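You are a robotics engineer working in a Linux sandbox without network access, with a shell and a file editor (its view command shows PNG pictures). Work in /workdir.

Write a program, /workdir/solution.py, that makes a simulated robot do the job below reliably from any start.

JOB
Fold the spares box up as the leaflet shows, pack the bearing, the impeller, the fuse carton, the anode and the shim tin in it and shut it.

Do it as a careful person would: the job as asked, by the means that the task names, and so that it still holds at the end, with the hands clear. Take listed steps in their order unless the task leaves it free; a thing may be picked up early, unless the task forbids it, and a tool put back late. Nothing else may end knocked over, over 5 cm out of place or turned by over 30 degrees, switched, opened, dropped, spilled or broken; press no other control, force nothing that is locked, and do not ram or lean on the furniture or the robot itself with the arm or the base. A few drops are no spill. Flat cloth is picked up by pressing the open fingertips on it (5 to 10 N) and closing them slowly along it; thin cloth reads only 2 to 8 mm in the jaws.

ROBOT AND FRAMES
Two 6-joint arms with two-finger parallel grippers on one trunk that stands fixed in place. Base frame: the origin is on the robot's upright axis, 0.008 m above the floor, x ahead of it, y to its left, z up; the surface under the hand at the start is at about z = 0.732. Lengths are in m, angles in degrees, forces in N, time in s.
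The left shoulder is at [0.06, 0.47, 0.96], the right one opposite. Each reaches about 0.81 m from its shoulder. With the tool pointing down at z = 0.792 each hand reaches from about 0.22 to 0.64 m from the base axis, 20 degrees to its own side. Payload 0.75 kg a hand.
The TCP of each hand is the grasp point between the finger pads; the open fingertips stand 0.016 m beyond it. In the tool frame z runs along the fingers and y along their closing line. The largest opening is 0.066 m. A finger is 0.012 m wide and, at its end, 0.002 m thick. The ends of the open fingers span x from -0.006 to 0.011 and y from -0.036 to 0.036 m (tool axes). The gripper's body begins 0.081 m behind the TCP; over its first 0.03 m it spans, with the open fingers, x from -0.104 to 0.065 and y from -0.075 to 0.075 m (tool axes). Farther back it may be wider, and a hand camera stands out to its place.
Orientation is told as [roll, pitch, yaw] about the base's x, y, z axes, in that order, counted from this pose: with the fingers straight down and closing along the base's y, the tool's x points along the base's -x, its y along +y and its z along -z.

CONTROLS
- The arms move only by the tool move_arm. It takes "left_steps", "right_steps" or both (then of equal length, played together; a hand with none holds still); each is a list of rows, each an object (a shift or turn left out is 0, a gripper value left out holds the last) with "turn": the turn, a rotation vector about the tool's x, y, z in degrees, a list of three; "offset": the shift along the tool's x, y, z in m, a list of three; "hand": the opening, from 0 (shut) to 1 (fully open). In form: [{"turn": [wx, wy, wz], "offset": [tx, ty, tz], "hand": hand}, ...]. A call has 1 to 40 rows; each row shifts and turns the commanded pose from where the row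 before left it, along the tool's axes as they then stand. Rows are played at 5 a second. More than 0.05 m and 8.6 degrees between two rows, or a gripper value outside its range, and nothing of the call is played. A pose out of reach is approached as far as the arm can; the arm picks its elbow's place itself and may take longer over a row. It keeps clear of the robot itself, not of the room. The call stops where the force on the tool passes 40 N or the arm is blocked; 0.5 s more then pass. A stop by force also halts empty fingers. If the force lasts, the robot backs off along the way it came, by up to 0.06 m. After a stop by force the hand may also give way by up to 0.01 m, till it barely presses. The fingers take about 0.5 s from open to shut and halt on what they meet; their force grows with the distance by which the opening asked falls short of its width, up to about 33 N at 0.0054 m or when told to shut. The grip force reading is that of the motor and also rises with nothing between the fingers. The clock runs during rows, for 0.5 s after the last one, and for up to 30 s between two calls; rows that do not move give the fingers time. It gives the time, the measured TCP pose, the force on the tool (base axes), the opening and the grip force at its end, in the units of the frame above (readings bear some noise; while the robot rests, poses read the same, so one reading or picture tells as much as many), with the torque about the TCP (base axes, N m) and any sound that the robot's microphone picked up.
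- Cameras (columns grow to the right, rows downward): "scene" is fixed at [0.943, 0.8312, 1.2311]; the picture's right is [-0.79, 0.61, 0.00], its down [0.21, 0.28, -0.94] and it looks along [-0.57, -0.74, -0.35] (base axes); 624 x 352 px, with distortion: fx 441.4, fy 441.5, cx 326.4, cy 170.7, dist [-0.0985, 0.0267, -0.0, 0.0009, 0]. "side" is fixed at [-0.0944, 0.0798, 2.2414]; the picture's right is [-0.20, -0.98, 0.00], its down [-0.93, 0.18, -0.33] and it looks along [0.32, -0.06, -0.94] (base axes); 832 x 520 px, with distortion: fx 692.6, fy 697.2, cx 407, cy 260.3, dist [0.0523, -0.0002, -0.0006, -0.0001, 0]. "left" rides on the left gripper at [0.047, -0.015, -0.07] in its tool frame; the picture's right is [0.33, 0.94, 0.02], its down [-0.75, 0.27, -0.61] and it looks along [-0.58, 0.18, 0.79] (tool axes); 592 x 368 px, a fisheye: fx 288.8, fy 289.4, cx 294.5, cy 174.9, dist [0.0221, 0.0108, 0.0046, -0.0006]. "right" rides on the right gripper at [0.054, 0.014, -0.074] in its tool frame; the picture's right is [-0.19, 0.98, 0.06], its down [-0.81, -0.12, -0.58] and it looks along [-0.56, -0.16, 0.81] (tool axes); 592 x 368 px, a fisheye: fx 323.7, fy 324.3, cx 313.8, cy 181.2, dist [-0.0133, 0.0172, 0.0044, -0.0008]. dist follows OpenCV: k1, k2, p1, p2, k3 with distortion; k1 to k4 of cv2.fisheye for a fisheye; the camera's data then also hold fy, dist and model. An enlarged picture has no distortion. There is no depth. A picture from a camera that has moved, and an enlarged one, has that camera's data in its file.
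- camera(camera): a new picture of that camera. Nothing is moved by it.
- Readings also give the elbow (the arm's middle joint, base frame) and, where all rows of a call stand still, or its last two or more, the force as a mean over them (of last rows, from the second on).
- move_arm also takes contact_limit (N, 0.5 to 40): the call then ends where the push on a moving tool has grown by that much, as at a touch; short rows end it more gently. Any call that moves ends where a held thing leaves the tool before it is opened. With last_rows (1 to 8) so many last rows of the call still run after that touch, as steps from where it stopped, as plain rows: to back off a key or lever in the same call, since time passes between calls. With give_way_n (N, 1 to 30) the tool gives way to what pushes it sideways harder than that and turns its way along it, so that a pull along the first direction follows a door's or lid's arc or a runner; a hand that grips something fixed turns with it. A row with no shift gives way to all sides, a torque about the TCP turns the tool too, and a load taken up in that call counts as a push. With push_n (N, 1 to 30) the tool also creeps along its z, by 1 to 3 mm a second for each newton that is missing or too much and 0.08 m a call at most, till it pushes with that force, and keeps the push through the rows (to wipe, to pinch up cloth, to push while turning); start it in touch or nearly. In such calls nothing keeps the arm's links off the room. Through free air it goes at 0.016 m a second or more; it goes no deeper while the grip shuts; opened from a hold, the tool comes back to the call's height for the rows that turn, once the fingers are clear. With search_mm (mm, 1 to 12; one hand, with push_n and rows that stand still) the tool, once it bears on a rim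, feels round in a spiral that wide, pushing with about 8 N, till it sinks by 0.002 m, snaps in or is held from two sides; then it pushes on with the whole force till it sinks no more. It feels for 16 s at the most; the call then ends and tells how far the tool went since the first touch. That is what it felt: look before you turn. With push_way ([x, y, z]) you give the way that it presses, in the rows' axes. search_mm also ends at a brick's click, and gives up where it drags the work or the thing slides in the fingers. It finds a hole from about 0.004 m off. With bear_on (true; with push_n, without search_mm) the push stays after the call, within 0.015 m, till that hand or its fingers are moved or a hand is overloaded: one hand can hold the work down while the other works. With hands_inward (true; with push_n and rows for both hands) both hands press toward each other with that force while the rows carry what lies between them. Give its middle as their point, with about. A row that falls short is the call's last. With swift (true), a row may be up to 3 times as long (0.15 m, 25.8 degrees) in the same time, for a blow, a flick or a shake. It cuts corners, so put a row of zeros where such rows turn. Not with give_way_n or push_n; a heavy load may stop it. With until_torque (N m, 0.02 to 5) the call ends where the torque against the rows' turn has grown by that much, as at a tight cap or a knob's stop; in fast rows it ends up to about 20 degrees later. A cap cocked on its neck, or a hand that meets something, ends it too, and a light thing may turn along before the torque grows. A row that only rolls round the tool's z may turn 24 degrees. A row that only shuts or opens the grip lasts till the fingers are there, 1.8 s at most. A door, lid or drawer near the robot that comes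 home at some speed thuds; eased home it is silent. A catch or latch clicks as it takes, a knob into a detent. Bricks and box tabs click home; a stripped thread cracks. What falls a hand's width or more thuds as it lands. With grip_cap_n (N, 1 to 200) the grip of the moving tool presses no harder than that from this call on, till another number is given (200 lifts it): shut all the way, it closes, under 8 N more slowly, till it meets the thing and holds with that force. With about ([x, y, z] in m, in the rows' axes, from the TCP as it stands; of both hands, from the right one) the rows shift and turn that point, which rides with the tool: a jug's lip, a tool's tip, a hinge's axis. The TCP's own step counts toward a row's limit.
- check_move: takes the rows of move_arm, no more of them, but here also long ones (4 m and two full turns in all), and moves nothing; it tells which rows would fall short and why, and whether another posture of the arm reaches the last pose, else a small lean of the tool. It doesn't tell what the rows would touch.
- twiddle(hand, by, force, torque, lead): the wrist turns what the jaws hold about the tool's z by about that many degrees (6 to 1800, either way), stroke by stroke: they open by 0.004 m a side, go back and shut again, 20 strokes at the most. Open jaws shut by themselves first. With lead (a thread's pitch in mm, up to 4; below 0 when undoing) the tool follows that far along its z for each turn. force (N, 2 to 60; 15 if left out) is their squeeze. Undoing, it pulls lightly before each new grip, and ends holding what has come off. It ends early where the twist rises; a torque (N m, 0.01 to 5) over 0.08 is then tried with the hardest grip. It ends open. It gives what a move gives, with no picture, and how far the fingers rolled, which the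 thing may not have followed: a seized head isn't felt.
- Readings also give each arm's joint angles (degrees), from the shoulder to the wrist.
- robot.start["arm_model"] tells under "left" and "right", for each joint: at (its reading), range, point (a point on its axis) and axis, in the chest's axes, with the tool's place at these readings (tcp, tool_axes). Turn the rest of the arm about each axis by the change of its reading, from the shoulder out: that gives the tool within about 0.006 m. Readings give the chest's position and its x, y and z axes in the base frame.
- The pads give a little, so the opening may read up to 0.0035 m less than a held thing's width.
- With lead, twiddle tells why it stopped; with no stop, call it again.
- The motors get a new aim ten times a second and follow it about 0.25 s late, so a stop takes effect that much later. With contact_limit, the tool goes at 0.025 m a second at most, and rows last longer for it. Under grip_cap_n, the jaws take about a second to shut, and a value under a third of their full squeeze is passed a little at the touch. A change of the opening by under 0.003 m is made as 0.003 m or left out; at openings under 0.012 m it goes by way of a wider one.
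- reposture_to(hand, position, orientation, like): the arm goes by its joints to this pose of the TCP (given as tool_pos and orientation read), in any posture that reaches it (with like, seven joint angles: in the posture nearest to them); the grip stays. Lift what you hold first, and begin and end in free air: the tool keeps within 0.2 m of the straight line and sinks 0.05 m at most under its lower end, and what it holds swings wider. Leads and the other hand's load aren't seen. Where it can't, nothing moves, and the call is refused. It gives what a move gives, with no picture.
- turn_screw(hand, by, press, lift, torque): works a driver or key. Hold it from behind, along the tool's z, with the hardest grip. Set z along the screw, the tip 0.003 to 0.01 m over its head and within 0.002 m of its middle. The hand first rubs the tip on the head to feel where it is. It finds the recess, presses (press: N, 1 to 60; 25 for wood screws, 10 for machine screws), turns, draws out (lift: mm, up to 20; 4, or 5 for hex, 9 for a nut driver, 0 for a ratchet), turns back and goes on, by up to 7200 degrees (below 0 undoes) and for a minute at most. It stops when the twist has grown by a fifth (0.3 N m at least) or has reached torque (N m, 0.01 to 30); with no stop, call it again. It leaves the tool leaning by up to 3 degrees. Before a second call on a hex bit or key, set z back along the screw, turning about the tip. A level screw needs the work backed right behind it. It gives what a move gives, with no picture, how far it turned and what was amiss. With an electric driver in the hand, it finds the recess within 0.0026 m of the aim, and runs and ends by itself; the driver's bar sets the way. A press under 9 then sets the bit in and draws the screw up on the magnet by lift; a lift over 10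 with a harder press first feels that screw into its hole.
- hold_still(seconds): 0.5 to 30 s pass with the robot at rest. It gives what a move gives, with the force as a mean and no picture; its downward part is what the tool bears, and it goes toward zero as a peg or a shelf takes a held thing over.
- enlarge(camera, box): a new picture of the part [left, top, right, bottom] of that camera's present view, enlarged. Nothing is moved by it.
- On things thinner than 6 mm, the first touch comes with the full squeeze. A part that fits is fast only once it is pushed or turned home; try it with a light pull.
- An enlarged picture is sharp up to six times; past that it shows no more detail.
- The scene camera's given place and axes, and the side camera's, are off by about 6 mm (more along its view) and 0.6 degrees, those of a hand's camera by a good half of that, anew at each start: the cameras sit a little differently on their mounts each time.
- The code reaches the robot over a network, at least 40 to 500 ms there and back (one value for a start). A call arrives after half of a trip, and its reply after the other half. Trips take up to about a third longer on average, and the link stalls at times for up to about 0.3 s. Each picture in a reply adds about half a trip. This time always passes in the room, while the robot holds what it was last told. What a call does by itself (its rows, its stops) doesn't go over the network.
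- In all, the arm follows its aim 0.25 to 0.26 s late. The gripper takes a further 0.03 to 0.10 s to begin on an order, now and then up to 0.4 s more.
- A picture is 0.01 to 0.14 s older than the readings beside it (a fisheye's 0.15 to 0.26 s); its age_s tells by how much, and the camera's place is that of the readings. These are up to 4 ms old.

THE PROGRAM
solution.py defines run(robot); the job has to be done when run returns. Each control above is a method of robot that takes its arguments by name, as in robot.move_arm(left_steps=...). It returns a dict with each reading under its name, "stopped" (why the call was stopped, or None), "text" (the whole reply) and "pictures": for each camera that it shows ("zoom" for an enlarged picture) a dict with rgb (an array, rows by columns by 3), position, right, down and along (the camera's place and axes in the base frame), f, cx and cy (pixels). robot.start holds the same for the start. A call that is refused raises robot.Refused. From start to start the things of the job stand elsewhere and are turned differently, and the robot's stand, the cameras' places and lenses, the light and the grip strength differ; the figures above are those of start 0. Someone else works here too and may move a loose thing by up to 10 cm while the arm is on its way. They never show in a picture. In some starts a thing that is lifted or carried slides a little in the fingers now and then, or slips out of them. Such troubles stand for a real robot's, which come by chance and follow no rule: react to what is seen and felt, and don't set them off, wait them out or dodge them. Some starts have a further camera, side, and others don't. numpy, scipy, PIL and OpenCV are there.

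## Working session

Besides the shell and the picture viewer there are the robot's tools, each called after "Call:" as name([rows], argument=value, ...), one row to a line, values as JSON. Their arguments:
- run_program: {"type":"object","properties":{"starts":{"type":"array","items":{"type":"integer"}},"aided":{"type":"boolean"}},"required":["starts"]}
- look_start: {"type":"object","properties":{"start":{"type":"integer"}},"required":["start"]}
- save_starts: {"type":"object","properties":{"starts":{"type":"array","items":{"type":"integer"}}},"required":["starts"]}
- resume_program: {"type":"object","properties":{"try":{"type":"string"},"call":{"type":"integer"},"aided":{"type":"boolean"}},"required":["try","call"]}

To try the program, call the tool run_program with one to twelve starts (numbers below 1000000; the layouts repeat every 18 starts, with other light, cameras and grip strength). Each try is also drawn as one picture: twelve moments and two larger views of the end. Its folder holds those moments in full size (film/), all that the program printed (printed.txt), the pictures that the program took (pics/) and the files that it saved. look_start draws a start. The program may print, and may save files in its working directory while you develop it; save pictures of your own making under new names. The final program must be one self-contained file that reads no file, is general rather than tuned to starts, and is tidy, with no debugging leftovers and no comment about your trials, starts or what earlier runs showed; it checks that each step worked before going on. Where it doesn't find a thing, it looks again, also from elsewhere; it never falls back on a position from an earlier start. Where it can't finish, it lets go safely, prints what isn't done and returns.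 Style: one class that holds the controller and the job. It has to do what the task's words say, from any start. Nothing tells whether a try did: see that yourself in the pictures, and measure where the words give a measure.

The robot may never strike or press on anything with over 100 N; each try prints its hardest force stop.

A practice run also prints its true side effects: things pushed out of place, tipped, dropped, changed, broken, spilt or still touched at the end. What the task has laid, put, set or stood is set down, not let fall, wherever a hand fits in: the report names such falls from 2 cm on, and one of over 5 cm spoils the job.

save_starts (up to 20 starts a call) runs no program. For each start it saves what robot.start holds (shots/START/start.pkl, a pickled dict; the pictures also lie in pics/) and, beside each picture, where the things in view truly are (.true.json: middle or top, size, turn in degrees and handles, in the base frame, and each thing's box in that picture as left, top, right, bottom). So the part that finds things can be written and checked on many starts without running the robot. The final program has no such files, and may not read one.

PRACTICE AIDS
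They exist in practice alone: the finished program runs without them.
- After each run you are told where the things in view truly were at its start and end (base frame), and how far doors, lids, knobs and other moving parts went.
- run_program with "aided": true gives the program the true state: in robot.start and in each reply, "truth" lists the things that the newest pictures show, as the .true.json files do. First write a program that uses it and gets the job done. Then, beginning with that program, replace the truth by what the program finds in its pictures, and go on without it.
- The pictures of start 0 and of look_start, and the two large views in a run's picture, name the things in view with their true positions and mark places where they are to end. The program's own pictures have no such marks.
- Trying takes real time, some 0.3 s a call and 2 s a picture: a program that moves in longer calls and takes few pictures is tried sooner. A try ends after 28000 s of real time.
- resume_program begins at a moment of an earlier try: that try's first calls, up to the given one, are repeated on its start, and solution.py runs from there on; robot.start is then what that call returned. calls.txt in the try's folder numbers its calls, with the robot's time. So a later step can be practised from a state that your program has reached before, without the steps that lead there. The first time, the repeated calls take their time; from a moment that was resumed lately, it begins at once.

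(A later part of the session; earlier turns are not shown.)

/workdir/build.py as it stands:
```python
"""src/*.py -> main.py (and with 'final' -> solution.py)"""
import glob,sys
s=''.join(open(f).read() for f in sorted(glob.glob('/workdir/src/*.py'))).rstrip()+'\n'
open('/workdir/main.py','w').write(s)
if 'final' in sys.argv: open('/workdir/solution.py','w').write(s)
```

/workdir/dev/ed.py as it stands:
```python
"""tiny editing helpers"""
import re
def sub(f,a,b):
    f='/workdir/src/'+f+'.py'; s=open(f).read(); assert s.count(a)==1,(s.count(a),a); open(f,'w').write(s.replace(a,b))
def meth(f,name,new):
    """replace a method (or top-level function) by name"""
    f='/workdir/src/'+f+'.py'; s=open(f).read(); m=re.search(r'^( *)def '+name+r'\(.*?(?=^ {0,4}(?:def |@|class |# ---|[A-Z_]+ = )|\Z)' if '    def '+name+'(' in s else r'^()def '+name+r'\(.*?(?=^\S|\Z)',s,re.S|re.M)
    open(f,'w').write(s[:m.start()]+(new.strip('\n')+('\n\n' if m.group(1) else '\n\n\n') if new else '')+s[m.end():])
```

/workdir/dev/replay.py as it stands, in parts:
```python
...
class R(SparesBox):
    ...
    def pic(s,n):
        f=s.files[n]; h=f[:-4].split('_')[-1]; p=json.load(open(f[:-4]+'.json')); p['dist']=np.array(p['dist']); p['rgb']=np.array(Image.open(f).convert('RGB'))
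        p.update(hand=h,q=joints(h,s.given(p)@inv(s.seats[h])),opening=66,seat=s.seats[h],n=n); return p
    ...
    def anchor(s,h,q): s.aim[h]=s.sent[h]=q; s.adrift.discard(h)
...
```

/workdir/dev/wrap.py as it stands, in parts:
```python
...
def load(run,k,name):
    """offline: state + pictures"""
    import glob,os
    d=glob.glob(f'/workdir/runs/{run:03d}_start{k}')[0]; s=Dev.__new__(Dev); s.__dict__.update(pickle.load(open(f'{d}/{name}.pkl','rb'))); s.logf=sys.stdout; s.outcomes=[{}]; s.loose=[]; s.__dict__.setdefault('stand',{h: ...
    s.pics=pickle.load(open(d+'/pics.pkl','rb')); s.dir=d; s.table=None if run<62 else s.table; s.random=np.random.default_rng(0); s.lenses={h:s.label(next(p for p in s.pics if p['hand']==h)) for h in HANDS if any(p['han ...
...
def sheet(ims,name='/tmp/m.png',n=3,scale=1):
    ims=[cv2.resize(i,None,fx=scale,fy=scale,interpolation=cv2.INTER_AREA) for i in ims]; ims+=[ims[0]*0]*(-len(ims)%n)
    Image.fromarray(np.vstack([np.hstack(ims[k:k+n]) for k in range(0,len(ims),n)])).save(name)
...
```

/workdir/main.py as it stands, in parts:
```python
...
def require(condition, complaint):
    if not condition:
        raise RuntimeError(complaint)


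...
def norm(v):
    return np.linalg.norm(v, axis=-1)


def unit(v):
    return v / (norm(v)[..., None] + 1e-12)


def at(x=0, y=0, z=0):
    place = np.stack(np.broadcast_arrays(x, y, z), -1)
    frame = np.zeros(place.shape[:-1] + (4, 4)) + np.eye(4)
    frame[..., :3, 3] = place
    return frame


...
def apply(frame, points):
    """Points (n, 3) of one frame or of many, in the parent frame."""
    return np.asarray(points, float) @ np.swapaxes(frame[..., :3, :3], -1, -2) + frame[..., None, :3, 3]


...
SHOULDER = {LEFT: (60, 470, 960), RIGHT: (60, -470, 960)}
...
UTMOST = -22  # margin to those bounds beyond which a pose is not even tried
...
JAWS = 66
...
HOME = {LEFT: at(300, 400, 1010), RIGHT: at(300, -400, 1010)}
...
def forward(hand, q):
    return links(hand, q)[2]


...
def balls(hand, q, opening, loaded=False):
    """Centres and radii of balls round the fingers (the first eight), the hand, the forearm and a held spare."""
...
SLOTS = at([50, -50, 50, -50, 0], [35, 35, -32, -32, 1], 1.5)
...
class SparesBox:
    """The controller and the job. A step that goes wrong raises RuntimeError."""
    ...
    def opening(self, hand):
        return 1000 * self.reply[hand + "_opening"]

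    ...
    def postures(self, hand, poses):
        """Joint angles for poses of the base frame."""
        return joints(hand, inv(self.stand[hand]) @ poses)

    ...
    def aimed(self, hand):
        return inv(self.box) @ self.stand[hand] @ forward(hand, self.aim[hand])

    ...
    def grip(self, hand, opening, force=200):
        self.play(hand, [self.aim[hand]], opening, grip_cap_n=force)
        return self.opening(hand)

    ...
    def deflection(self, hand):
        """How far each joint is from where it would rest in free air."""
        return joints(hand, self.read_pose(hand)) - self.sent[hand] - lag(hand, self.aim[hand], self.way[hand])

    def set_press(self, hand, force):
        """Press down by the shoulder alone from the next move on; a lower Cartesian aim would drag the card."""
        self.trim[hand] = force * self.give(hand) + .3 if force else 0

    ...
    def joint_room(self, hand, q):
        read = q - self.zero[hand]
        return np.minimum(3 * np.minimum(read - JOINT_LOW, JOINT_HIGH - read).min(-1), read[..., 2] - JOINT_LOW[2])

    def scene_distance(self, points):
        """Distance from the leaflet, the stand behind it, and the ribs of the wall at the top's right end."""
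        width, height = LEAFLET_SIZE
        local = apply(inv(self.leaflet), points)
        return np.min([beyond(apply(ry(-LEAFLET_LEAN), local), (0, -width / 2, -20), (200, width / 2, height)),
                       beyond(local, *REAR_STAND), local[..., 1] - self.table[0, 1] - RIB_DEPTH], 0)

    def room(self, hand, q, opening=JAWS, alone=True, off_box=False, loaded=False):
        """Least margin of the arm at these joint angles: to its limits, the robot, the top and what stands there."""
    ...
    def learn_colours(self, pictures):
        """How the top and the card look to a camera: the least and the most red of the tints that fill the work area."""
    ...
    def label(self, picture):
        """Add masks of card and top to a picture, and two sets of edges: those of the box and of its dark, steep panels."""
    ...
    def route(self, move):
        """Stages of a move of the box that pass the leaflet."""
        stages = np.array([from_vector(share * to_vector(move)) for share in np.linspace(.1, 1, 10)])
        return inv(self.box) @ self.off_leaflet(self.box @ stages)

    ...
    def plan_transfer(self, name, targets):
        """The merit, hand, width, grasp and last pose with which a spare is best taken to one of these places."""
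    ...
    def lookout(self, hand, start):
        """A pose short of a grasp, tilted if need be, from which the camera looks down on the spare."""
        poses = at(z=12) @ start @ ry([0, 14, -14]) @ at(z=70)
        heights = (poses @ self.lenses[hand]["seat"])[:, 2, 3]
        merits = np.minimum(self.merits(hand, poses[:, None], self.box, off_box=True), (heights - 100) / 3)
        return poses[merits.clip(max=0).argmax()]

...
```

```bash
cd /workdir && python3 - <<'E'
import sys; sys.path.insert(0,'dev')
from ed import *
meth('b_motion','travel','''
    def route_through(self, hand, stops, opening):
        """The cost and the joint angles of a route through poses of the base frame."""
        stops = self.postures(hand, np.array(stops))
        path = np.vstack([np.linspace(a, b, 1 + int(np.ceil(norm((b - a) * [2, 2, 1.5, 1, 1, 1]) / 7)))[1:]
                          for a, b in zip(stops, stops[1:])] + [stops[-1:]])
        margin = self.room(hand, path, max(opening or 0, self.opening(hand)), alone=False, off_box=True, loaded=opening is None)
        margin = np.minimum(margin, forward(hand, path)[:, 2, 3] - self.box[2, 3] - 15)
        return len(path) + (np.maximum(22 - margin, 0) ** 2).sum() / 10, path

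    def travel(self, hand, pose, opening=JAWS):
        """Go to a pose of the box frame by the shortest route through free air; an opening of None keeps the grip."""
        self.set_press(hand, 0)
        start, end = self.box @ self.aimed(hand), self.box @ pose
        require(self.joint_room(hand, self.postures(hand, end)) > UTMOST, f"the {hand} hand does not reach")
        routes = []
        for lift, inward in product((0, 25, 55, 95, 145, 200), ((0, 0), (0, 110), (110, 0), (110, 110))):
            first, last = (at(*by * unit((SHOULDER[hand] - each[:3, 3])[:2]), max(start[2, 3], end[2, 3]) + lift - each[2, 3])
                           @ each for each, by in zip((start, end), inward))
            for via in ([first], [last], [first, last], [first, HOME[hand], last]):
                cost, path = self.route_through(hand, [start, *via, end], opening)
                routes.append((cost + sum(inward) / 2, path))
        if hand in self.adrift or np.abs(self.deflection(hand) / [.5, 1.3, .9, 1, 1, 1]).max() > 1:
            with suppress(self.robot.Refused):
                self.anchor(hand, self.sent[hand])
        self.play(hand, min(routes, key=lambda route: route[0])[1], opening)
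''')
E
python3 build.py; cat > /tmp/t2.py <<'E'
import sys,time; sys.path.insert(0,'/workdir/dev')
from replay import *
s=R(112,1008); s.__dict__.update(pickle.load(open('/tmp/S1008.pkl','rb')))
name='anode'
taken = [norm((SLOTS - place)[:, :2, 3]).argmin() for place in s.packed.values()]
T=SLOTS[[k for k in range(len(SLOTS)) if k not in taken]]
m,h,span,a,b=s.plan_transfer(name,T)
L=s.lookout(h,a)
s.deflection=lambda h:np.zeros(6)
def play(h,path,o):
    c,r=balls(h,path,66); c=apply(s.stand[h],c)
    print('scene',(s.scene_distance(c)-r).min(-1).round()); print('room',s.room(h,path,66,alone=False,off_box=True).round()); s.aim[h]=path[-1]
s.play=play
C=[]
rt=s.route_through
def rr(*a):
    r=rt(*a); C.append(r[0]); return r
s.route_through=rr
t=time.time(); SparesBox.travel(s,h,L); print(time.time()-t); print(np.reshape(C,(6,16)).round())
s.spares.pop(name); s.aim[h]=s.postures(h,s.box@at(z=32)@a); C=[]
SparesBox.travel(s,h,at(z=72)@b,None); print(np.reshape(C,(6,16)).round())
E
python3 /tmp/t2.py
```

```text
scene [224. 209. 196. 184. 174. 164. 155. 146. 139. 133. 129. 125. 122. 113. 102.  93.  86.  80.  75.  72.  71.  71.  74.  77.  85. 100. 112.  87.  63.  59.  55.  51.  47.  43.  40.  37.  34.  32.  29.
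  27.  26.  24.  23.  23.]
room [78. 77. 76. 75. 74. 73. 72. 71. 70. 69. 68. 67. 66. 65. 63. 62. 61. 60. 59. 58. 57. 56. 55. 54. 53. 52. 51. 50. 48. 45. 42. 39. 36. 33. 30. 27. 24. 21. 18. 15. 12.  9.  2.  2.]
0.6043412685394287
[[ 5025.  3243.  3243.  2950.  5025.   161.   161.   174.  2754.  3243.  3130.  2956.  2754.   161.   172.   180.]
 [ 4423.  4403.  4484.  4015.  4423.   159.   161.   173.  2347.  4403.  4269.  4020.  2347.   159.   170.   178.]
 [ 3695.  6417.  6590.  5855.  3695.   164.   166.   179.  1946.  6417.  6268.  5858.  1946.   164.   174.   182.]
 [ 2844. 10642. 11133.  9765.  2844.   171.   174.   188.  1542. 10642. 10760.  9767.  1542.   171.   181.   190.]
 [ 2024. 19591. 20948. 17805.  2024.   341.   371.   378.  1157. 19591. 19908. 17804.  1157.   341.   384.   377.]
 [ 1359. 36902. 40847. 34227.  1359.  5436.  6983.  6277.   886. 36902. 38536. 34222.   886.  5436.  7342.  6272.]]
scene [ 19.  27.  41.  38.  40.  46.  53.  52.  47.  46.  50.  57.  66.  75.  85.  95. 105. 116. 127. 138. 150. 161. 173. 185. 197. 209. 221. 233. 245. 257. 268. 280. 291. 285. 279. 274. 269. 265. 261.
 258. 256. 254. 252. 251. 246. 241. 236. 233. 229. 226. 224. 223. 224. 225. 229. 233. 239. 245. 233. 221. 221.]
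room [19. 23. 21. 23. 25. 28. 30. 33. 35. 37. 40. 42. 45. 47. 49. 52. 54. 57. 59. 61. 64. 66. 69. 71. 73. 76. 78. 80. 83. 85. 88. 90. 78. 87. 89. 87. 85. 83. 81. 79. 77. 75. 73. 72. 70. 68. 66. 64. 62.
 60. 58. 56. 54. 52. 51. 49. 47. 45. 47. 48. 48.]
[[ 7797. 10709.  7797.    75.  7797.  7114.  4816.    80.   527. 10709.   527.    76.   527.  7114.    71.    81.]
 [ 6444.  9820.  5699.    62.  6444.  6574.  3330.    66.   237.  9820.   157.    72.   237.  6574.    64.    76.]
 [ 5078.  8882.  3643.    62.  5078.  5855.  1869.    64.    80.  8882.    52.    69.    80.  5855.    60.    71.]
 [ 3766.  7876.  1762.    80.  3766.  5046.   664.    80.    49.  7876.    53.    70.    49.  5046.    59.    70.]
 [ 3075.  7186.   658.   424.  3075.  4258.   483.   422.    46.  7186.    52.    69.    46.  4258.    57.    67.]
 [ 5070.  6494.  6704.  3872.  5070.  3671.  4769.  3867.    45.  6494.    53.    73.    45.  3671.    56.    68.]]
```

```bash
cd /workdir && ls runs | tail -30; for k in 1003 164 183 157 1012 1013; do echo == $k; cat runs/112_start$k/printed.txt | cut -c1-260; done; head -5 runs/112_start1003/calls.txt; ls runs/112_start1003
```

```text
103_start333
103_start334
104_start332
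107_start180
107_start332
107_start335
107_start336
107_start337
107_start338
107_start339
107_start340
107_start341
107_start343
107_start344
107_start345
108_start180
108_start332
108_start345
112_start1000
112_start1003
112_start1008
112_start1009
112_start1012
112_start1013
112_start1015
112_start1016
112_start1039
112_start157
112_start164
112_start183
== 1003
A try to fold in the far front ear failed: stopped in row 15 (left hand): the force on the tool passed its limit at 40 N (the readings are from after the stop); the commanded pose is now the measured one
A try to pack the fuse carton failed: stopped in row 17 (right hand): the held thing left the tool; the commanded pose is now the measured one
The box is packed and shut.
== 164
A try to find the blank failed: the blank's outline does not match
A try to find the blank failed: the blank's outline does not match
A try to find the blank failed: the left hand does not reach
A try to find the blank failed: the blank's outline does not match
A try to fold in the far front ear failed: stopped in row 14 (left hand): the force on the tool passed its limit at 40 N (the readings are from after the stop); the commanded pose is now the measured one
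The box is packed and shut.
== 183
A try to fold in the far front ear failed: stopped in row 14 (left hand): the force on the tool passed its limit at 42 N (the readings are from after the stop); the commanded pose is now the measured one
The box is packed and shut.
== 157
A try to fold in the far front ear failed: stopped in row 14 (left hand): the force on the tool passed its limit at 40 N (the readings are from after the stop); the commanded pose is now the measured one
The box is packed and shut.
== 1012
A try to fold in the near front ear failed: stopped in row 15 (left hand): the force on the tool passed its limit at 40 N (the readings are from after the stop); the commanded pose is now the measured one
The box is packed and shut.
== 1013
A try to lift the far side failed: stopped in row 8 (right hand): the force on the tool passed its limit at 43 N (the readings are from after the stop); the commanded pose is now the measured one
The box is packed and shut.
1 2.2 s reposture_to
2 3.6 s reposture_to
3 6.6 s move_arm
4 6.8 s camera
5 10.3 s move_arm
calls.txt
film
film.png
pics
printed.txt
solution.py
```

```bash
cd /workdir && cat dev/full.py dev/wrap.py
```

```text
import sys; sys.path.insert(0,'/workdir/dev')
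from wrap import *
def run(robot): drive(Dev(robot))
"""dev subclass: truth logging, checkpoints"""
import sys,pickle,time,traceback; sys.path.insert(0,'/workdir')
from main import *
import main
from PIL import Image
np.set_printoptions(suppress=True,linewidth=200,precision=1)
TN={'left side':'near side','right side':'far side','left front ear':'near front ear','right front ear':'far front ear','left back ear':'near back ear','right back ear':'far back ear','left lid wing':'near wing','right lid wing':'far wing','lid flap':'flap'}
short=lambda n:''.join(w[0] for w in n.split()) if n not in('far wing','near wing','flap') else {'far wing':'fW','near wing':'nW','flap':'fl'}[n]
class Dev(SparesBox):
    def __init__(s,robot,resume=None):
        super().__init__(robot); s.n=0; s.true={}; s.tt={}; s.cams=robot.start['pictures']
        if resume: s.__dict__.update(pickle.load(open(resume,'rb')))
        if resume and not s.shapes: s.shapes={n:v[0] for n,v in SPARES.items()}
        s.pics=[]; s.shots=[]; s.t0=time.time(); s.logf=open('log.txt','w'); s.eat(robot.start)
    def log(s,*a): print(*a,file=s.logf,flush=True)
    def eat(s,r):
        s.fresh={}
        for t in r.get('truth') or []:
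            s.tt[t['name']]=t
            if 'now' in t: n=t['name'][11:]; s.true[TN.get(n,n)]=s.fresh[TN.get(n,n)]=t['now']
    def err(s):
        t=s.tt.get('spares box')
        if t is None or s.box is None: return ''
        e=apply(inv(s.box),[1000*np.array(t['centre'])])[0]
        return f"@{e[0]:.0f},{e[1]:.0f},{e[2]:.0f},{t['yaw']-yaw(s.box):.0f}"+(f" tilt{t['tilt']}" if t['tilt'] else '')
    def call(s,name,**kw):
        old=dict(s.true); r=super().call(name,**kw); s.n+=1; s.eat(r)
        if name in('move_arm','reposture_to'):
            h=LEFT if 'left_steps' in kw or kw.get('hand')==LEFT else RIGHT
            fs=[f.name for f in traceback.extract_stack() if f.filename.endswith(('main.py','solution.py')) and f.name not in('call','play','run','attempt','<lambda>','work','go','<genexpr>')]
            extra=[l[:150] for l in r['text'].split('\n') if not l.startswith(('left_','right_','left joints','right joints','time_s','chest','head pan','stops so far')) and l.strip() and 'stopped: None' not in l]
            ch=' '.join(f"{short(k)}{v:.0f}" for k,v in s.fresh.items() if abs(v-old.get(k,0))>=1.5)
            s.log(s.n,h[0],'/'.join(fs[-2:]),s.reached(h)[:3,3].round().astype(int),f"w{s.opening(h):.0f} N{r[h+'_grip_force']:.0f} P{-s.deflection(h)[1]/s.give(h):.0f}" if name=='move_arm' else 'w0 N0 P0',ch,s.err(),*extra)
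        return r
    def load_offset(s,*a):
        v=super().load_offset(*a); s.log(f'OFF {v:.0f}'); return v
    def snap(s,h):
        p=super().snap(h); p.update(n=s.n,true=dict(s.true),tt=dict(s.tt),box=s.box,angles=dict(s.angles)); s.pics.append(p); return p
    def true_box(s):
        P=[];W=[]
        for n,p in(('back wall',(0,81.7)),('front wall',(0,-81.8)),('left side',(-96.6,0)),('right side',(96.6,0))):
            t=s.tt.get('spares box '+n)
            if TN.get(n,n) in s.fresh: P.append(p); W.append(t['pivot'][:2])
        t=s.tt['spares box']; P=np.c_[P+[(0,0)],np.zeros(len(P)+1)]; W=1000*np.array(W+[t['centre'][:2]])
        x=least_squares(lambda x:np.r_[(apply(at(x[0],x[1])@rz(x[2]),P)[:,:2]-W).ravel(),x[2]-t['yaw']],[0,0,0]).x
        return at(x[0],x[1],s.box[2,3])@rz(x[2])
    def sync(s):
        if not s.tt: return
        s.call('hold_still',seconds=.5); s.box=getattr(s,'corr',np.eye(4))@s.true_box(); s.angles.update({k:v for k,v in s.true.items() if k in PANELS})
    def old(s,f):
        d=pickle.load(open(f,'rb')); s.box=d['B'].copy(); s.box[:3,3]*=1000; s.adrift=set(); s.n=d['n']; s.cams=d['cams']
        for h in HANDS:
            for k in('zero','aim','sent'): getattr(s,k)[h]=np.degrees(d[k][h])
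            s.way[h]=d['way'][h]; s.trim[h]=np.degrees(d['trim'][h][1]); s.backlash[h]=np.zeros(6)
    def zoom(s,p=(0,50,40),half=220,cam='scene'):
        c=s.cams[cam]; P=np.array([c['right'],c['down'],c['along']])@(apply(s.box,[p])[0]-1000*np.array(c['position'])); u,v=c['cx']+c['f']*P[0]/P[2],c['cy']+c['f']*P[1]/P[2]; H,W=c['rgb'].shape[:2]; a=half/P[2]*c['f']
        s.show(s.call('enlarge',camera=cam,box=[int(max(0,u-a)),int(max(0,v-a*H/W)),int(min(W,u+a)),int(min(H,v+a*H/W))])['pictures']['zoom']['rgb'])
    def show(s,im):
        s.shots.append(cv2.resize(im,(592,368))); sheet(s.shots,'sheet.png')
    def mark(s,name):
        pickle.dump({k:v for k,v in s.__dict__.items() if k not in('robot','pics','logf','pictures','shots')},open(name+'.pkl','wb'))
        if name=='end': pickle.dump([{k:v for k,v in p.items() if k not in('card','top','clear')} for p in s.pics],open('pics.pkl','wb'))
        s.log('MARK',name,s.n,f"t={s.reply['time_s']:.0f} real={time.time()-s.t0:.0f}")
    def report(s,task,e): s.log('FAIL',s.i,e); print(s.i,str(e)[:45]); s.zoom()
    def spare(s,n): t=s.tt[n]; return s.corr@at(*1000*np.array(t['centre'][:2]),s.box[2,3]-1.5)@rz(t['yaw'])
    def seek(s,names,*a):
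        if s.tt and not hasattr(s,'corr'): s.call('hold_still',seconds=.5); s.corr=s.box@inv(s.true_box())
        n=len(s.pics); r=super().seek(names,*a); s.log('SEEK',r,len(s.pics)-n,list(s.spares)); return r
    def detect(s,p,n,sh,e):
        sc,pl=super().detect(p,n,sh,e); n,k=next((n,v.index(sh)) for n,v in SPARES.items() if sh in v)
        if sc>.55 or s.i: s.log(f"DET {n}/{k} z{s.camera(p)[2,3]-s.box[2,3]:.0f} {sc:.2f}",(inv(s.spare(n))@pl)[:2,3].round() if n in s.tt else '',f"pic{p['n']}")
        return sc,pl
    def estimate(s,P,exp):
        P[0].update(exp=dict(exp),count=len(P)); t=time.time(); q=super().estimate(P,exp); e=to_vector(inv(s.corr@s.true_box())@s.box)[[0,1,5]].round().astype(int) if s.tt else ''
        s.log(f'{s.n} LOOK q{q:.2f} {time.time()-t:.0f}s',e,' '.join(f"{short(n)}{s.angles[n]:.0f}/{s.true.get(n,0):.0f}" for n in PANELS if n in exp or abs(s.angles[n]-s.true.get(n,s.angles[n]))>10)); return q
def drive(s,first=0,last=99):
    try:
        for s.i,(task,*step) in list(enumerate(s.steps()))[first:last]:
            if not s.attempt(task,*step): print('gave up'); return
            s.mark(f's{s.i}')
        if last>19: s.let_go(); s.park(RIGHT); s.park(LEFT); print('DONE')
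    except Exception: s.log(traceback.format_exc()); print(traceback.format_exc()[-200:])
    finally: s.mark('end')
def load(run,k,name):
    """offline: state + pictures"""
    import glob,os
    d=glob.glob(f'/workdir/runs/{run:03d}_start{k}')[0]; s=Dev.__new__(Dev); s.__dict__.update(pickle.load(open(f'{d}/{name}.pkl','rb'))); s.logf=sys.stdout; s.outcomes=[{}]; s.loose=[]; s.__dict__.setdefault('stand',{h:np.eye(4) for h in HANDS})
    s.pics=pickle.load(open(d+'/pics.pkl','rb')); s.dir=d; s.table=None if run<62 else s.table; s.random=np.random.default_rng(0); s.lenses={h:s.label(next(p for p in s.pics if p['hand']==h)) for h in HANDS if any(p['hand']==h for p in s.pics)}; return s
def overlay(s,p,box=None,angles=None):
    im=p['rgb'].copy(); view=inv(s.camera(p))@(s.box if box is None else box)
    for c in prisms(view,s.angles if angles is None else angles):
        c=c[len(c)//2:]; pts=np.linspace(c,np.roll(c,-1,0),8,axis=1).reshape(-1,3); cv2.polylines(im,[(project(p,pts)*8).astype('i4')],True,(0,0,255),1,cv2.LINE_AA,3)
    if 'edges' in p:
        for e,c in zip(p['edges'],((255,0,0),(0,255,0))):
            for u,v in project(p,e[:,0]).round().astype(int): im[max(v-1,0):v+1,max(u-1,0):u+1]=c
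    if s.leaflet is not None:
        c=apply(inv(s.camera(p))@s.leaflet@ry(30),[(0,-210,0),(0,210,0),(0,210,300),(0,-210,300)]); pts=np.linspace(c,np.roll(c,-1,0),20,axis=1).reshape(-1,3); cv2.polylines(im,[(project(p,pts)*8).astype('i4')],True,(255,0,255),1,cv2.LINE_AA,3)
    return im
def sheet(ims,name='/tmp/m.png',n=3,scale=1):
    ims=[cv2.resize(i,None,fx=scale,fy=scale,interpolation=cv2.INTER_AREA) for i in ims]; ims+=[ims[0]*0]*(-len(ims)%n)
    Image.fromarray(np.vstack([np.hstack(ims[k:k+n]) for k in range(0,len(ims),n)])).save(name)
SURV={0:60,3:60,8:60,9:60,**{k:61 for k in(1,2,4,5,6,7,10,11,12)}}
def surv(k):
    s=load(SURV[k],k,'s0'); s.all=s.pics; s.pics=[p for p in s.pics if p['n']<=s.n]; return s
def why(s,h,paths,o=JAWS,box=None):
    """per variant: worst pose and limiting term"""
    for v in paths:
        q=s.postures(h,(s.box if box is None else box)@v); g,r=balls(h,q,o); c=apply(s.stand[h],g); cm=balls(h,q-s.zero[h],o)[0]; z=c[...,2]-s.box[2,3]; rd=q-s.zero[h]
        T={'plate':beyond(cm,*PLATE)-18-r,'turret':np.maximum(norm((cm-SHOULDER[h])[...,:2])-TURRET[0],cm[...,2]-TURRET[1])-r,'top':np.where(np.arange(len(r))<8,999,z)-r,'scene':s.scene_distance(c)-r,'joint':3*np.minimum(rd-JOINT_LOW,JOINT_HIGH-rd),'other':s.gap_to_other(h,g,r)[:,None]-10,'wrap':150-np.abs(np.diff(q,axis=0))}
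        T.update({n:np.maximum(norm(c[...,:2]-p[:2,3])-28,z-21)-r for n,p in s.spares.items()})
        print(' '.join(f"{k}{tuple(int(i) for i in np.unravel_index(a.argmin(),a.shape))}={a.min():.0f}" for k,a in T.items() if a.min()<8) or 'ok',end=' | ')
    print()
```

```bash
cd /workdir && python3 - <<'E'
import glob,os
for k in (1003,157,183):
    d=f'runs/112_start{k}'
    L=[l.split() for l in open(d+'/calls.txt')]
    fs=sorted((f for f in glob.glob(d+'/pics/*.png') if not os.path.basename(f).startswith('000')),key=lambda f:int(os.path.basename(f).split('_')[0]))
    print(k,len(fs),sum(l[-1]=='camera' for l in L))
    out=[];i=0;t0=0
    for l in L[:260]:
        t=float(l[1])
        if l[-1]=='camera': out.append(f"[{l[0]}{fs[i].split('_')[-1][0].upper() if i<len(fs) else '?'}]"); i+=1
        else: out.append(f"{l[-1][0]}{t-t0:.0f}")
        t0=t
    print(' '.join(out[60:]))
E
grep -n "PINS\|def holding" -A3 src/a_strokes.py | head -60
```

```text
1003 138 138
m1 m1 m1 m1 m3 m2 m2 m2 m5 [70R] m7 [72R] m5 [74R] m8 m2 m1 m1 m7 m2 m1 m2 m4 m2 h2 m3 m2 m3 [89R] m6 [91R] m4 [93R] m14 m7 m2 m1 m4 m1 m2 m4 [102R] m7 [104R] m6 [106R] r2 m6 m2 m1 m1 m1 m1 m1 m3 m1 m3 m2 m6 [120R] m7 [122R] m8 m1 [125R] m8 m2 m1 m1 m5 m2 m1 m5 m2 h2 m3 m2 m7 [139R] m8 m2 [142R] m5 [144R] m7 m2 m1 m6 m7 m2 m4 m2 m2 m2 r1 m2 [157R] m8 m2 [160R] m7 [162R] r2 m1 m2 m1 m4 m9 m6 m1 m3 m3 [173R] m8 m1 [176R] m8 [178R] m6 m7 m2 m9 m6 m1 m3 m6 [187R] m8 [189R] m5 [191R] m3 m8 m4 m2 m1 m1 m1 m1 m1 m1 m3 m1 m2 m2 m5 [207R] m6 [209R] m6 [211R] m5 m2 m1 m1 m1 m1 m1 m3 m2 m2 m2 m5 [224R] m7 [226R] m6 [228R] m8 m1 m2 m1 m1 m2 m2 m1 m8 m4 m2 m4 [241R] m7 [243R] m6 [245R] m12 m2 m1 m1 m6 m8 m3 m3 m6 m2 m1 m2 m1 m1 m3
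157 145 145
m4 [62R] m6 [64R] m3 m5 [67L] m5 m4 [70R] m9 m1 [73R] m7 m2 m1 m1 m1 m1 m3 m1 m3 m2 m4 [85R] m6 [87R] m8 m2 [90R] m7 m2 m1 m1 m6 m2 m1 m1 m4 m2 h2 m3 m2 m3 [105R] m8 m1 [108R] r1 m5 [111R] m14 m8 m1 m2 m1 m6 m1 m2 m4 [121R] m5 [123R] m5 [125R] m16 r1 m6 [129L] m3 [131L] m2 m1 m2 m2 m3 m2 m1 m2 m6 [141L] m3 [143L] m2 m1 m2 m1 m4 m2 m1 m2 m12 m2 m1 m7 m6 m1 m2 m7 [160R] m5 [162R] m5 [164R] m7 m2 m1 m1 m1 m1 m3 m1 m2 m2 m3 [176L] m6 [178L] m6 [180L] m6 m2 m1 m1 m6 m2 m1 m5 m2 h2 m3 m2 m4 [194L] m6 [196L] m5 [198L] m6 m2 m1 m1 m2 m7 m2 m4 m2 m1 m2 r1 m2 [212R] m8 m2 [215R] m4 [217R] r2 m1 m1 m1 m1 m6 m4 m1 m1 m3 m3 [229R] m5 [231R] m6 [233R] m7 m7 m6 m4 m1 m1 m3 m7 [242R] r1 m6 [245R] m8 m3 [248R] m2 m6 m4 m2 m1 m1 m1 m1 m3 m1 m2 m2
183 143 143
[61R] m5 [63R] m7 [65R] m16 m1 m1 m1 m5 m2 m4 [73R] m5 [75R] m6 [77R] m4 m2 m1 m1 m1 m1 m3 m1 m2 m2 m4 [89R] m5 [91R] m5 [93R] m8 m1 m1 m1 m7 m2 m1 m1 m4 m2 h2 m3 m2 m2 [108R] m5 [110R] m8 [112R] m20 m6 [115R] m2 [117R] m2 m1 m1 m2 m8 m5 m2 m1 m2 m7 m6 [129L] m2 [131L] m2 m1 m2 m1 m5 m2 m1 m2 m11 m2 m1 m5 m6 m1 m1 r1 m4 [149R] m4 [151R] m6 [153R] m5 m2 m1 m1 m1 m1 m1 m3 m1 m3 m2 m5 [166R] r1 m5 [169R] m6 [171R] m6 m2 m1 m1 m1 m1 m1 m3 m1 m2 m2 m5 [184R] m4 [186R] m6 [188R] m4 m2 m1 m6 m2 m1 m1 m5 m2 h2 m3 m2 m3 [202L] m8 [204L] m4 [206L] m7 m2 m1 m6 m5 m2 m1 m5 [215L] m6 [217L] m5 [219L] m7 m2 m1 m1 m6 m7 m7 m4 m2 m1 m2 r1 m7 [233R] m8 m6 [236R] m4 [238R] r2 m1 m2 m1 m1 m3 m3 m1 m1 m3 m7 [250R] m4 [252R] m5 [254R] m8 m7 m6 m4 m6 m1
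16:def holding(xs, ys, leans, headings):
17-    """Both open fingertips come down on the card."""
18-    return variants(lambda x, y, lean, heading: tool(x, y, [75, 17, 5], 0, lean, heading), xs, ys, leans, headings)
19-
--
21:PINS = {LEFT: holding((0, 20, -20), (50,), (28, 38), (90, -90)), RIGHT: holding((0,), (-20,), (-27, -18), (-90,))}
22-ENDS = {RIGHT: -1, LEFT: 1}  # the end of the box at which each hand works
23-BACK_PIN = holding((0,), (62,), (-25, -35), (-90, -75))
24-BACKSTOP = variants(lambda heading: tool(0, [-135, -85], [60, 40], 0, -55, heading), (90, -90))
--
213:        pin = JAWS, {OTHER[hand]: PINS[OTHER[hand]]}
214-        for g, name in SIDES.items():
215-            needs[name + ear] = [(JAWS, {hand: ear_sweep(g, ENDS[hand])}), (45, {hand: ear_pinch(g, ENDS[hand])}), pin]
216-        if hand == RIGHT:
```

```bash
cd /workdir && python3 - <<'E'
import sys; sys.path.insert(0,'dev')
from ed import *
meth('b_motion','route_through','')
meth('b_motion','travel','''
    def best_route(self, hand, start, end, opening):
        """Joint angles of the shortest way through free air: over what is there, or else round it nearer to the shoulder."""
        routes, top, width = [], max(start[2, 3], end[2, 3]), max(opening or 0, self.opening(hand))
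        for inward, lift in product(((0, 0), (0, 110), (110, 0), (110, 110)), (0, 25, 55, 95, 145, 200)):
            if any(cost < sum(inward) for cost, _ in routes):
                break
            first, last = (at(*by * unit((SHOULDER[hand] - pose[:3, 3])[:2]), top + lift - pose[2, 3]) @ pose
                           for pose, by in zip((start, end), inward))
            for via in ([first], [last], [first, last], [first, HOME[hand], last]):
                stops = self.postures(hand, np.array([start, *via, end]))
                path = np.vstack([np.linspace(a, b, 1 + int(np.ceil(norm((b - a) * [2, 2, 1.5, 1, 1, 1]) / 7)))[1:]
                                  for a, b in zip(stops, stops[1:])] + [stops[-1:]])
                margin = self.room(hand, path, width, alone=False, off_box=True, loaded=opening is None)
                margin = np.minimum(margin, forward(hand, path)[:, 2, 3] - self.box[2, 3] - 15)
                routes.append((len(path) + sum(inward) / 2 + (np.maximum(22 - margin, 0) ** 2).sum() / 10, path))
        return min(routes, key=lambda route: route[0])[1]

    def travel(self, hand, pose, opening=JAWS):
        """Go to a pose of the box frame through free air; an opening of None keeps the grip."""
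        self.set_press(hand, 0)
        require(self.joint_room(hand, self.postures(hand, self.box @ pose)) > UTMOST, f"the {hand} hand does not reach")
        path = self.best_route(hand, self.box @ self.aimed(hand), self.box @ pose, opening)
        if hand in self.adrift or np.abs(self.deflection(hand) / [.5, 1.3, .9, 1, 1, 1]).max() > 1:
            with suppress(self.robot.Refused):
                self.anchor(hand, self.sent[hand])
        self.play(hand, path, opening)
''')
E
python3 build.py; sed -i '/^C=\[\]/,/^s.route_through=rr/d; s/; print(np.reshape(C,(6,16)).round())//' /tmp/t2.py; python3 /tmp/t2.py
cat > /tmp/t3.py <<'E'
import sys; sys.path.insert(0,'/workdir/dev')
from replay import *
s=R(112,164)
ns=[n for n in sorted(s.files) if 'right' in s.files[n]][:13]
print(ns)
s.box=at(z=732)
P=[s.pic(n) for n in ns]
s.learn_colours(P[:4]); print(s.colours)
ims=[]
for p in P[:4]+P[5:7]:
    s.label(p); im=p['rgb'].copy(); ims.append(p['rgb']); m=np.zeros_like(im); m[p['card']]=(255,128,0); m[p['top']]=(0,90,0); ims.append(m)
sheet(ims,n=4,scale=.7)
E
python3 /tmp/t3.py
```

```text
scene [224. 209. 196. 184. 174. 164. 155. 146. 139. 133. 129. 125. 122. 113. 102.  93.  86.  80.  75.  72.  71.  71.  74.  77.  85. 100. 112.  87.  63.  59.  55.  51.  47.  43.  40.  37.  34.  32.  29.
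  27.  26.  24.  23.  23.]
room [78. 77. 76. 75. 74. 73. 72. 71. 70. 69. 68. 67. 66. 65. 63. 62. 61. 60. 59. 58. 57. 56. 55. 54. 53. 52. 51. 50. 48. 45. 42. 39. 36. 33. 30. 27. 24. 21. 18. 15. 12.  9.  2.  2.]
0.5572540760040283
scene [ 19.  27.  41.  38.  40.  46.  53.  52.  47.  46.  50.  57.  66.  75.  85.  95. 105. 116. 127. 138. 150. 161. 173. 185. 197. 209. 221. 233. 245. 257. 268. 280. 291. 285. 279. 274. 269. 265. 261.
 258. 256. 254. 252. 251. 246. 241. 236. 233. 229. 226. 224. 223. 224. 225. 229. 233. 239. 245. 233. 221. 221.]
room [19. 23. 21. 23. 25. 28. 30. 33. 35. 37. 40. 42. 45. 47. 49. 52. 54. 57. 59. 61. 64. 66. 69. 71. 73. 76. 78. 80. 83. 85. 88. 90. 78. 87. 89. 87. 85. 83. 81. 79. 77. 75. 73. 72. 70. 68. 66. 64. 62.
 60. 58. 56. 54. 52. 51. 49. 47. 45. 47. 48. 48.]
[12, 14, 16, 18, 43, 45, 47, 49, 51, 53, 55, 57, 59]
{'right': (np.float32(-0.15372624), np.float32(0.10444036), np.float32(0.32609916))}
```

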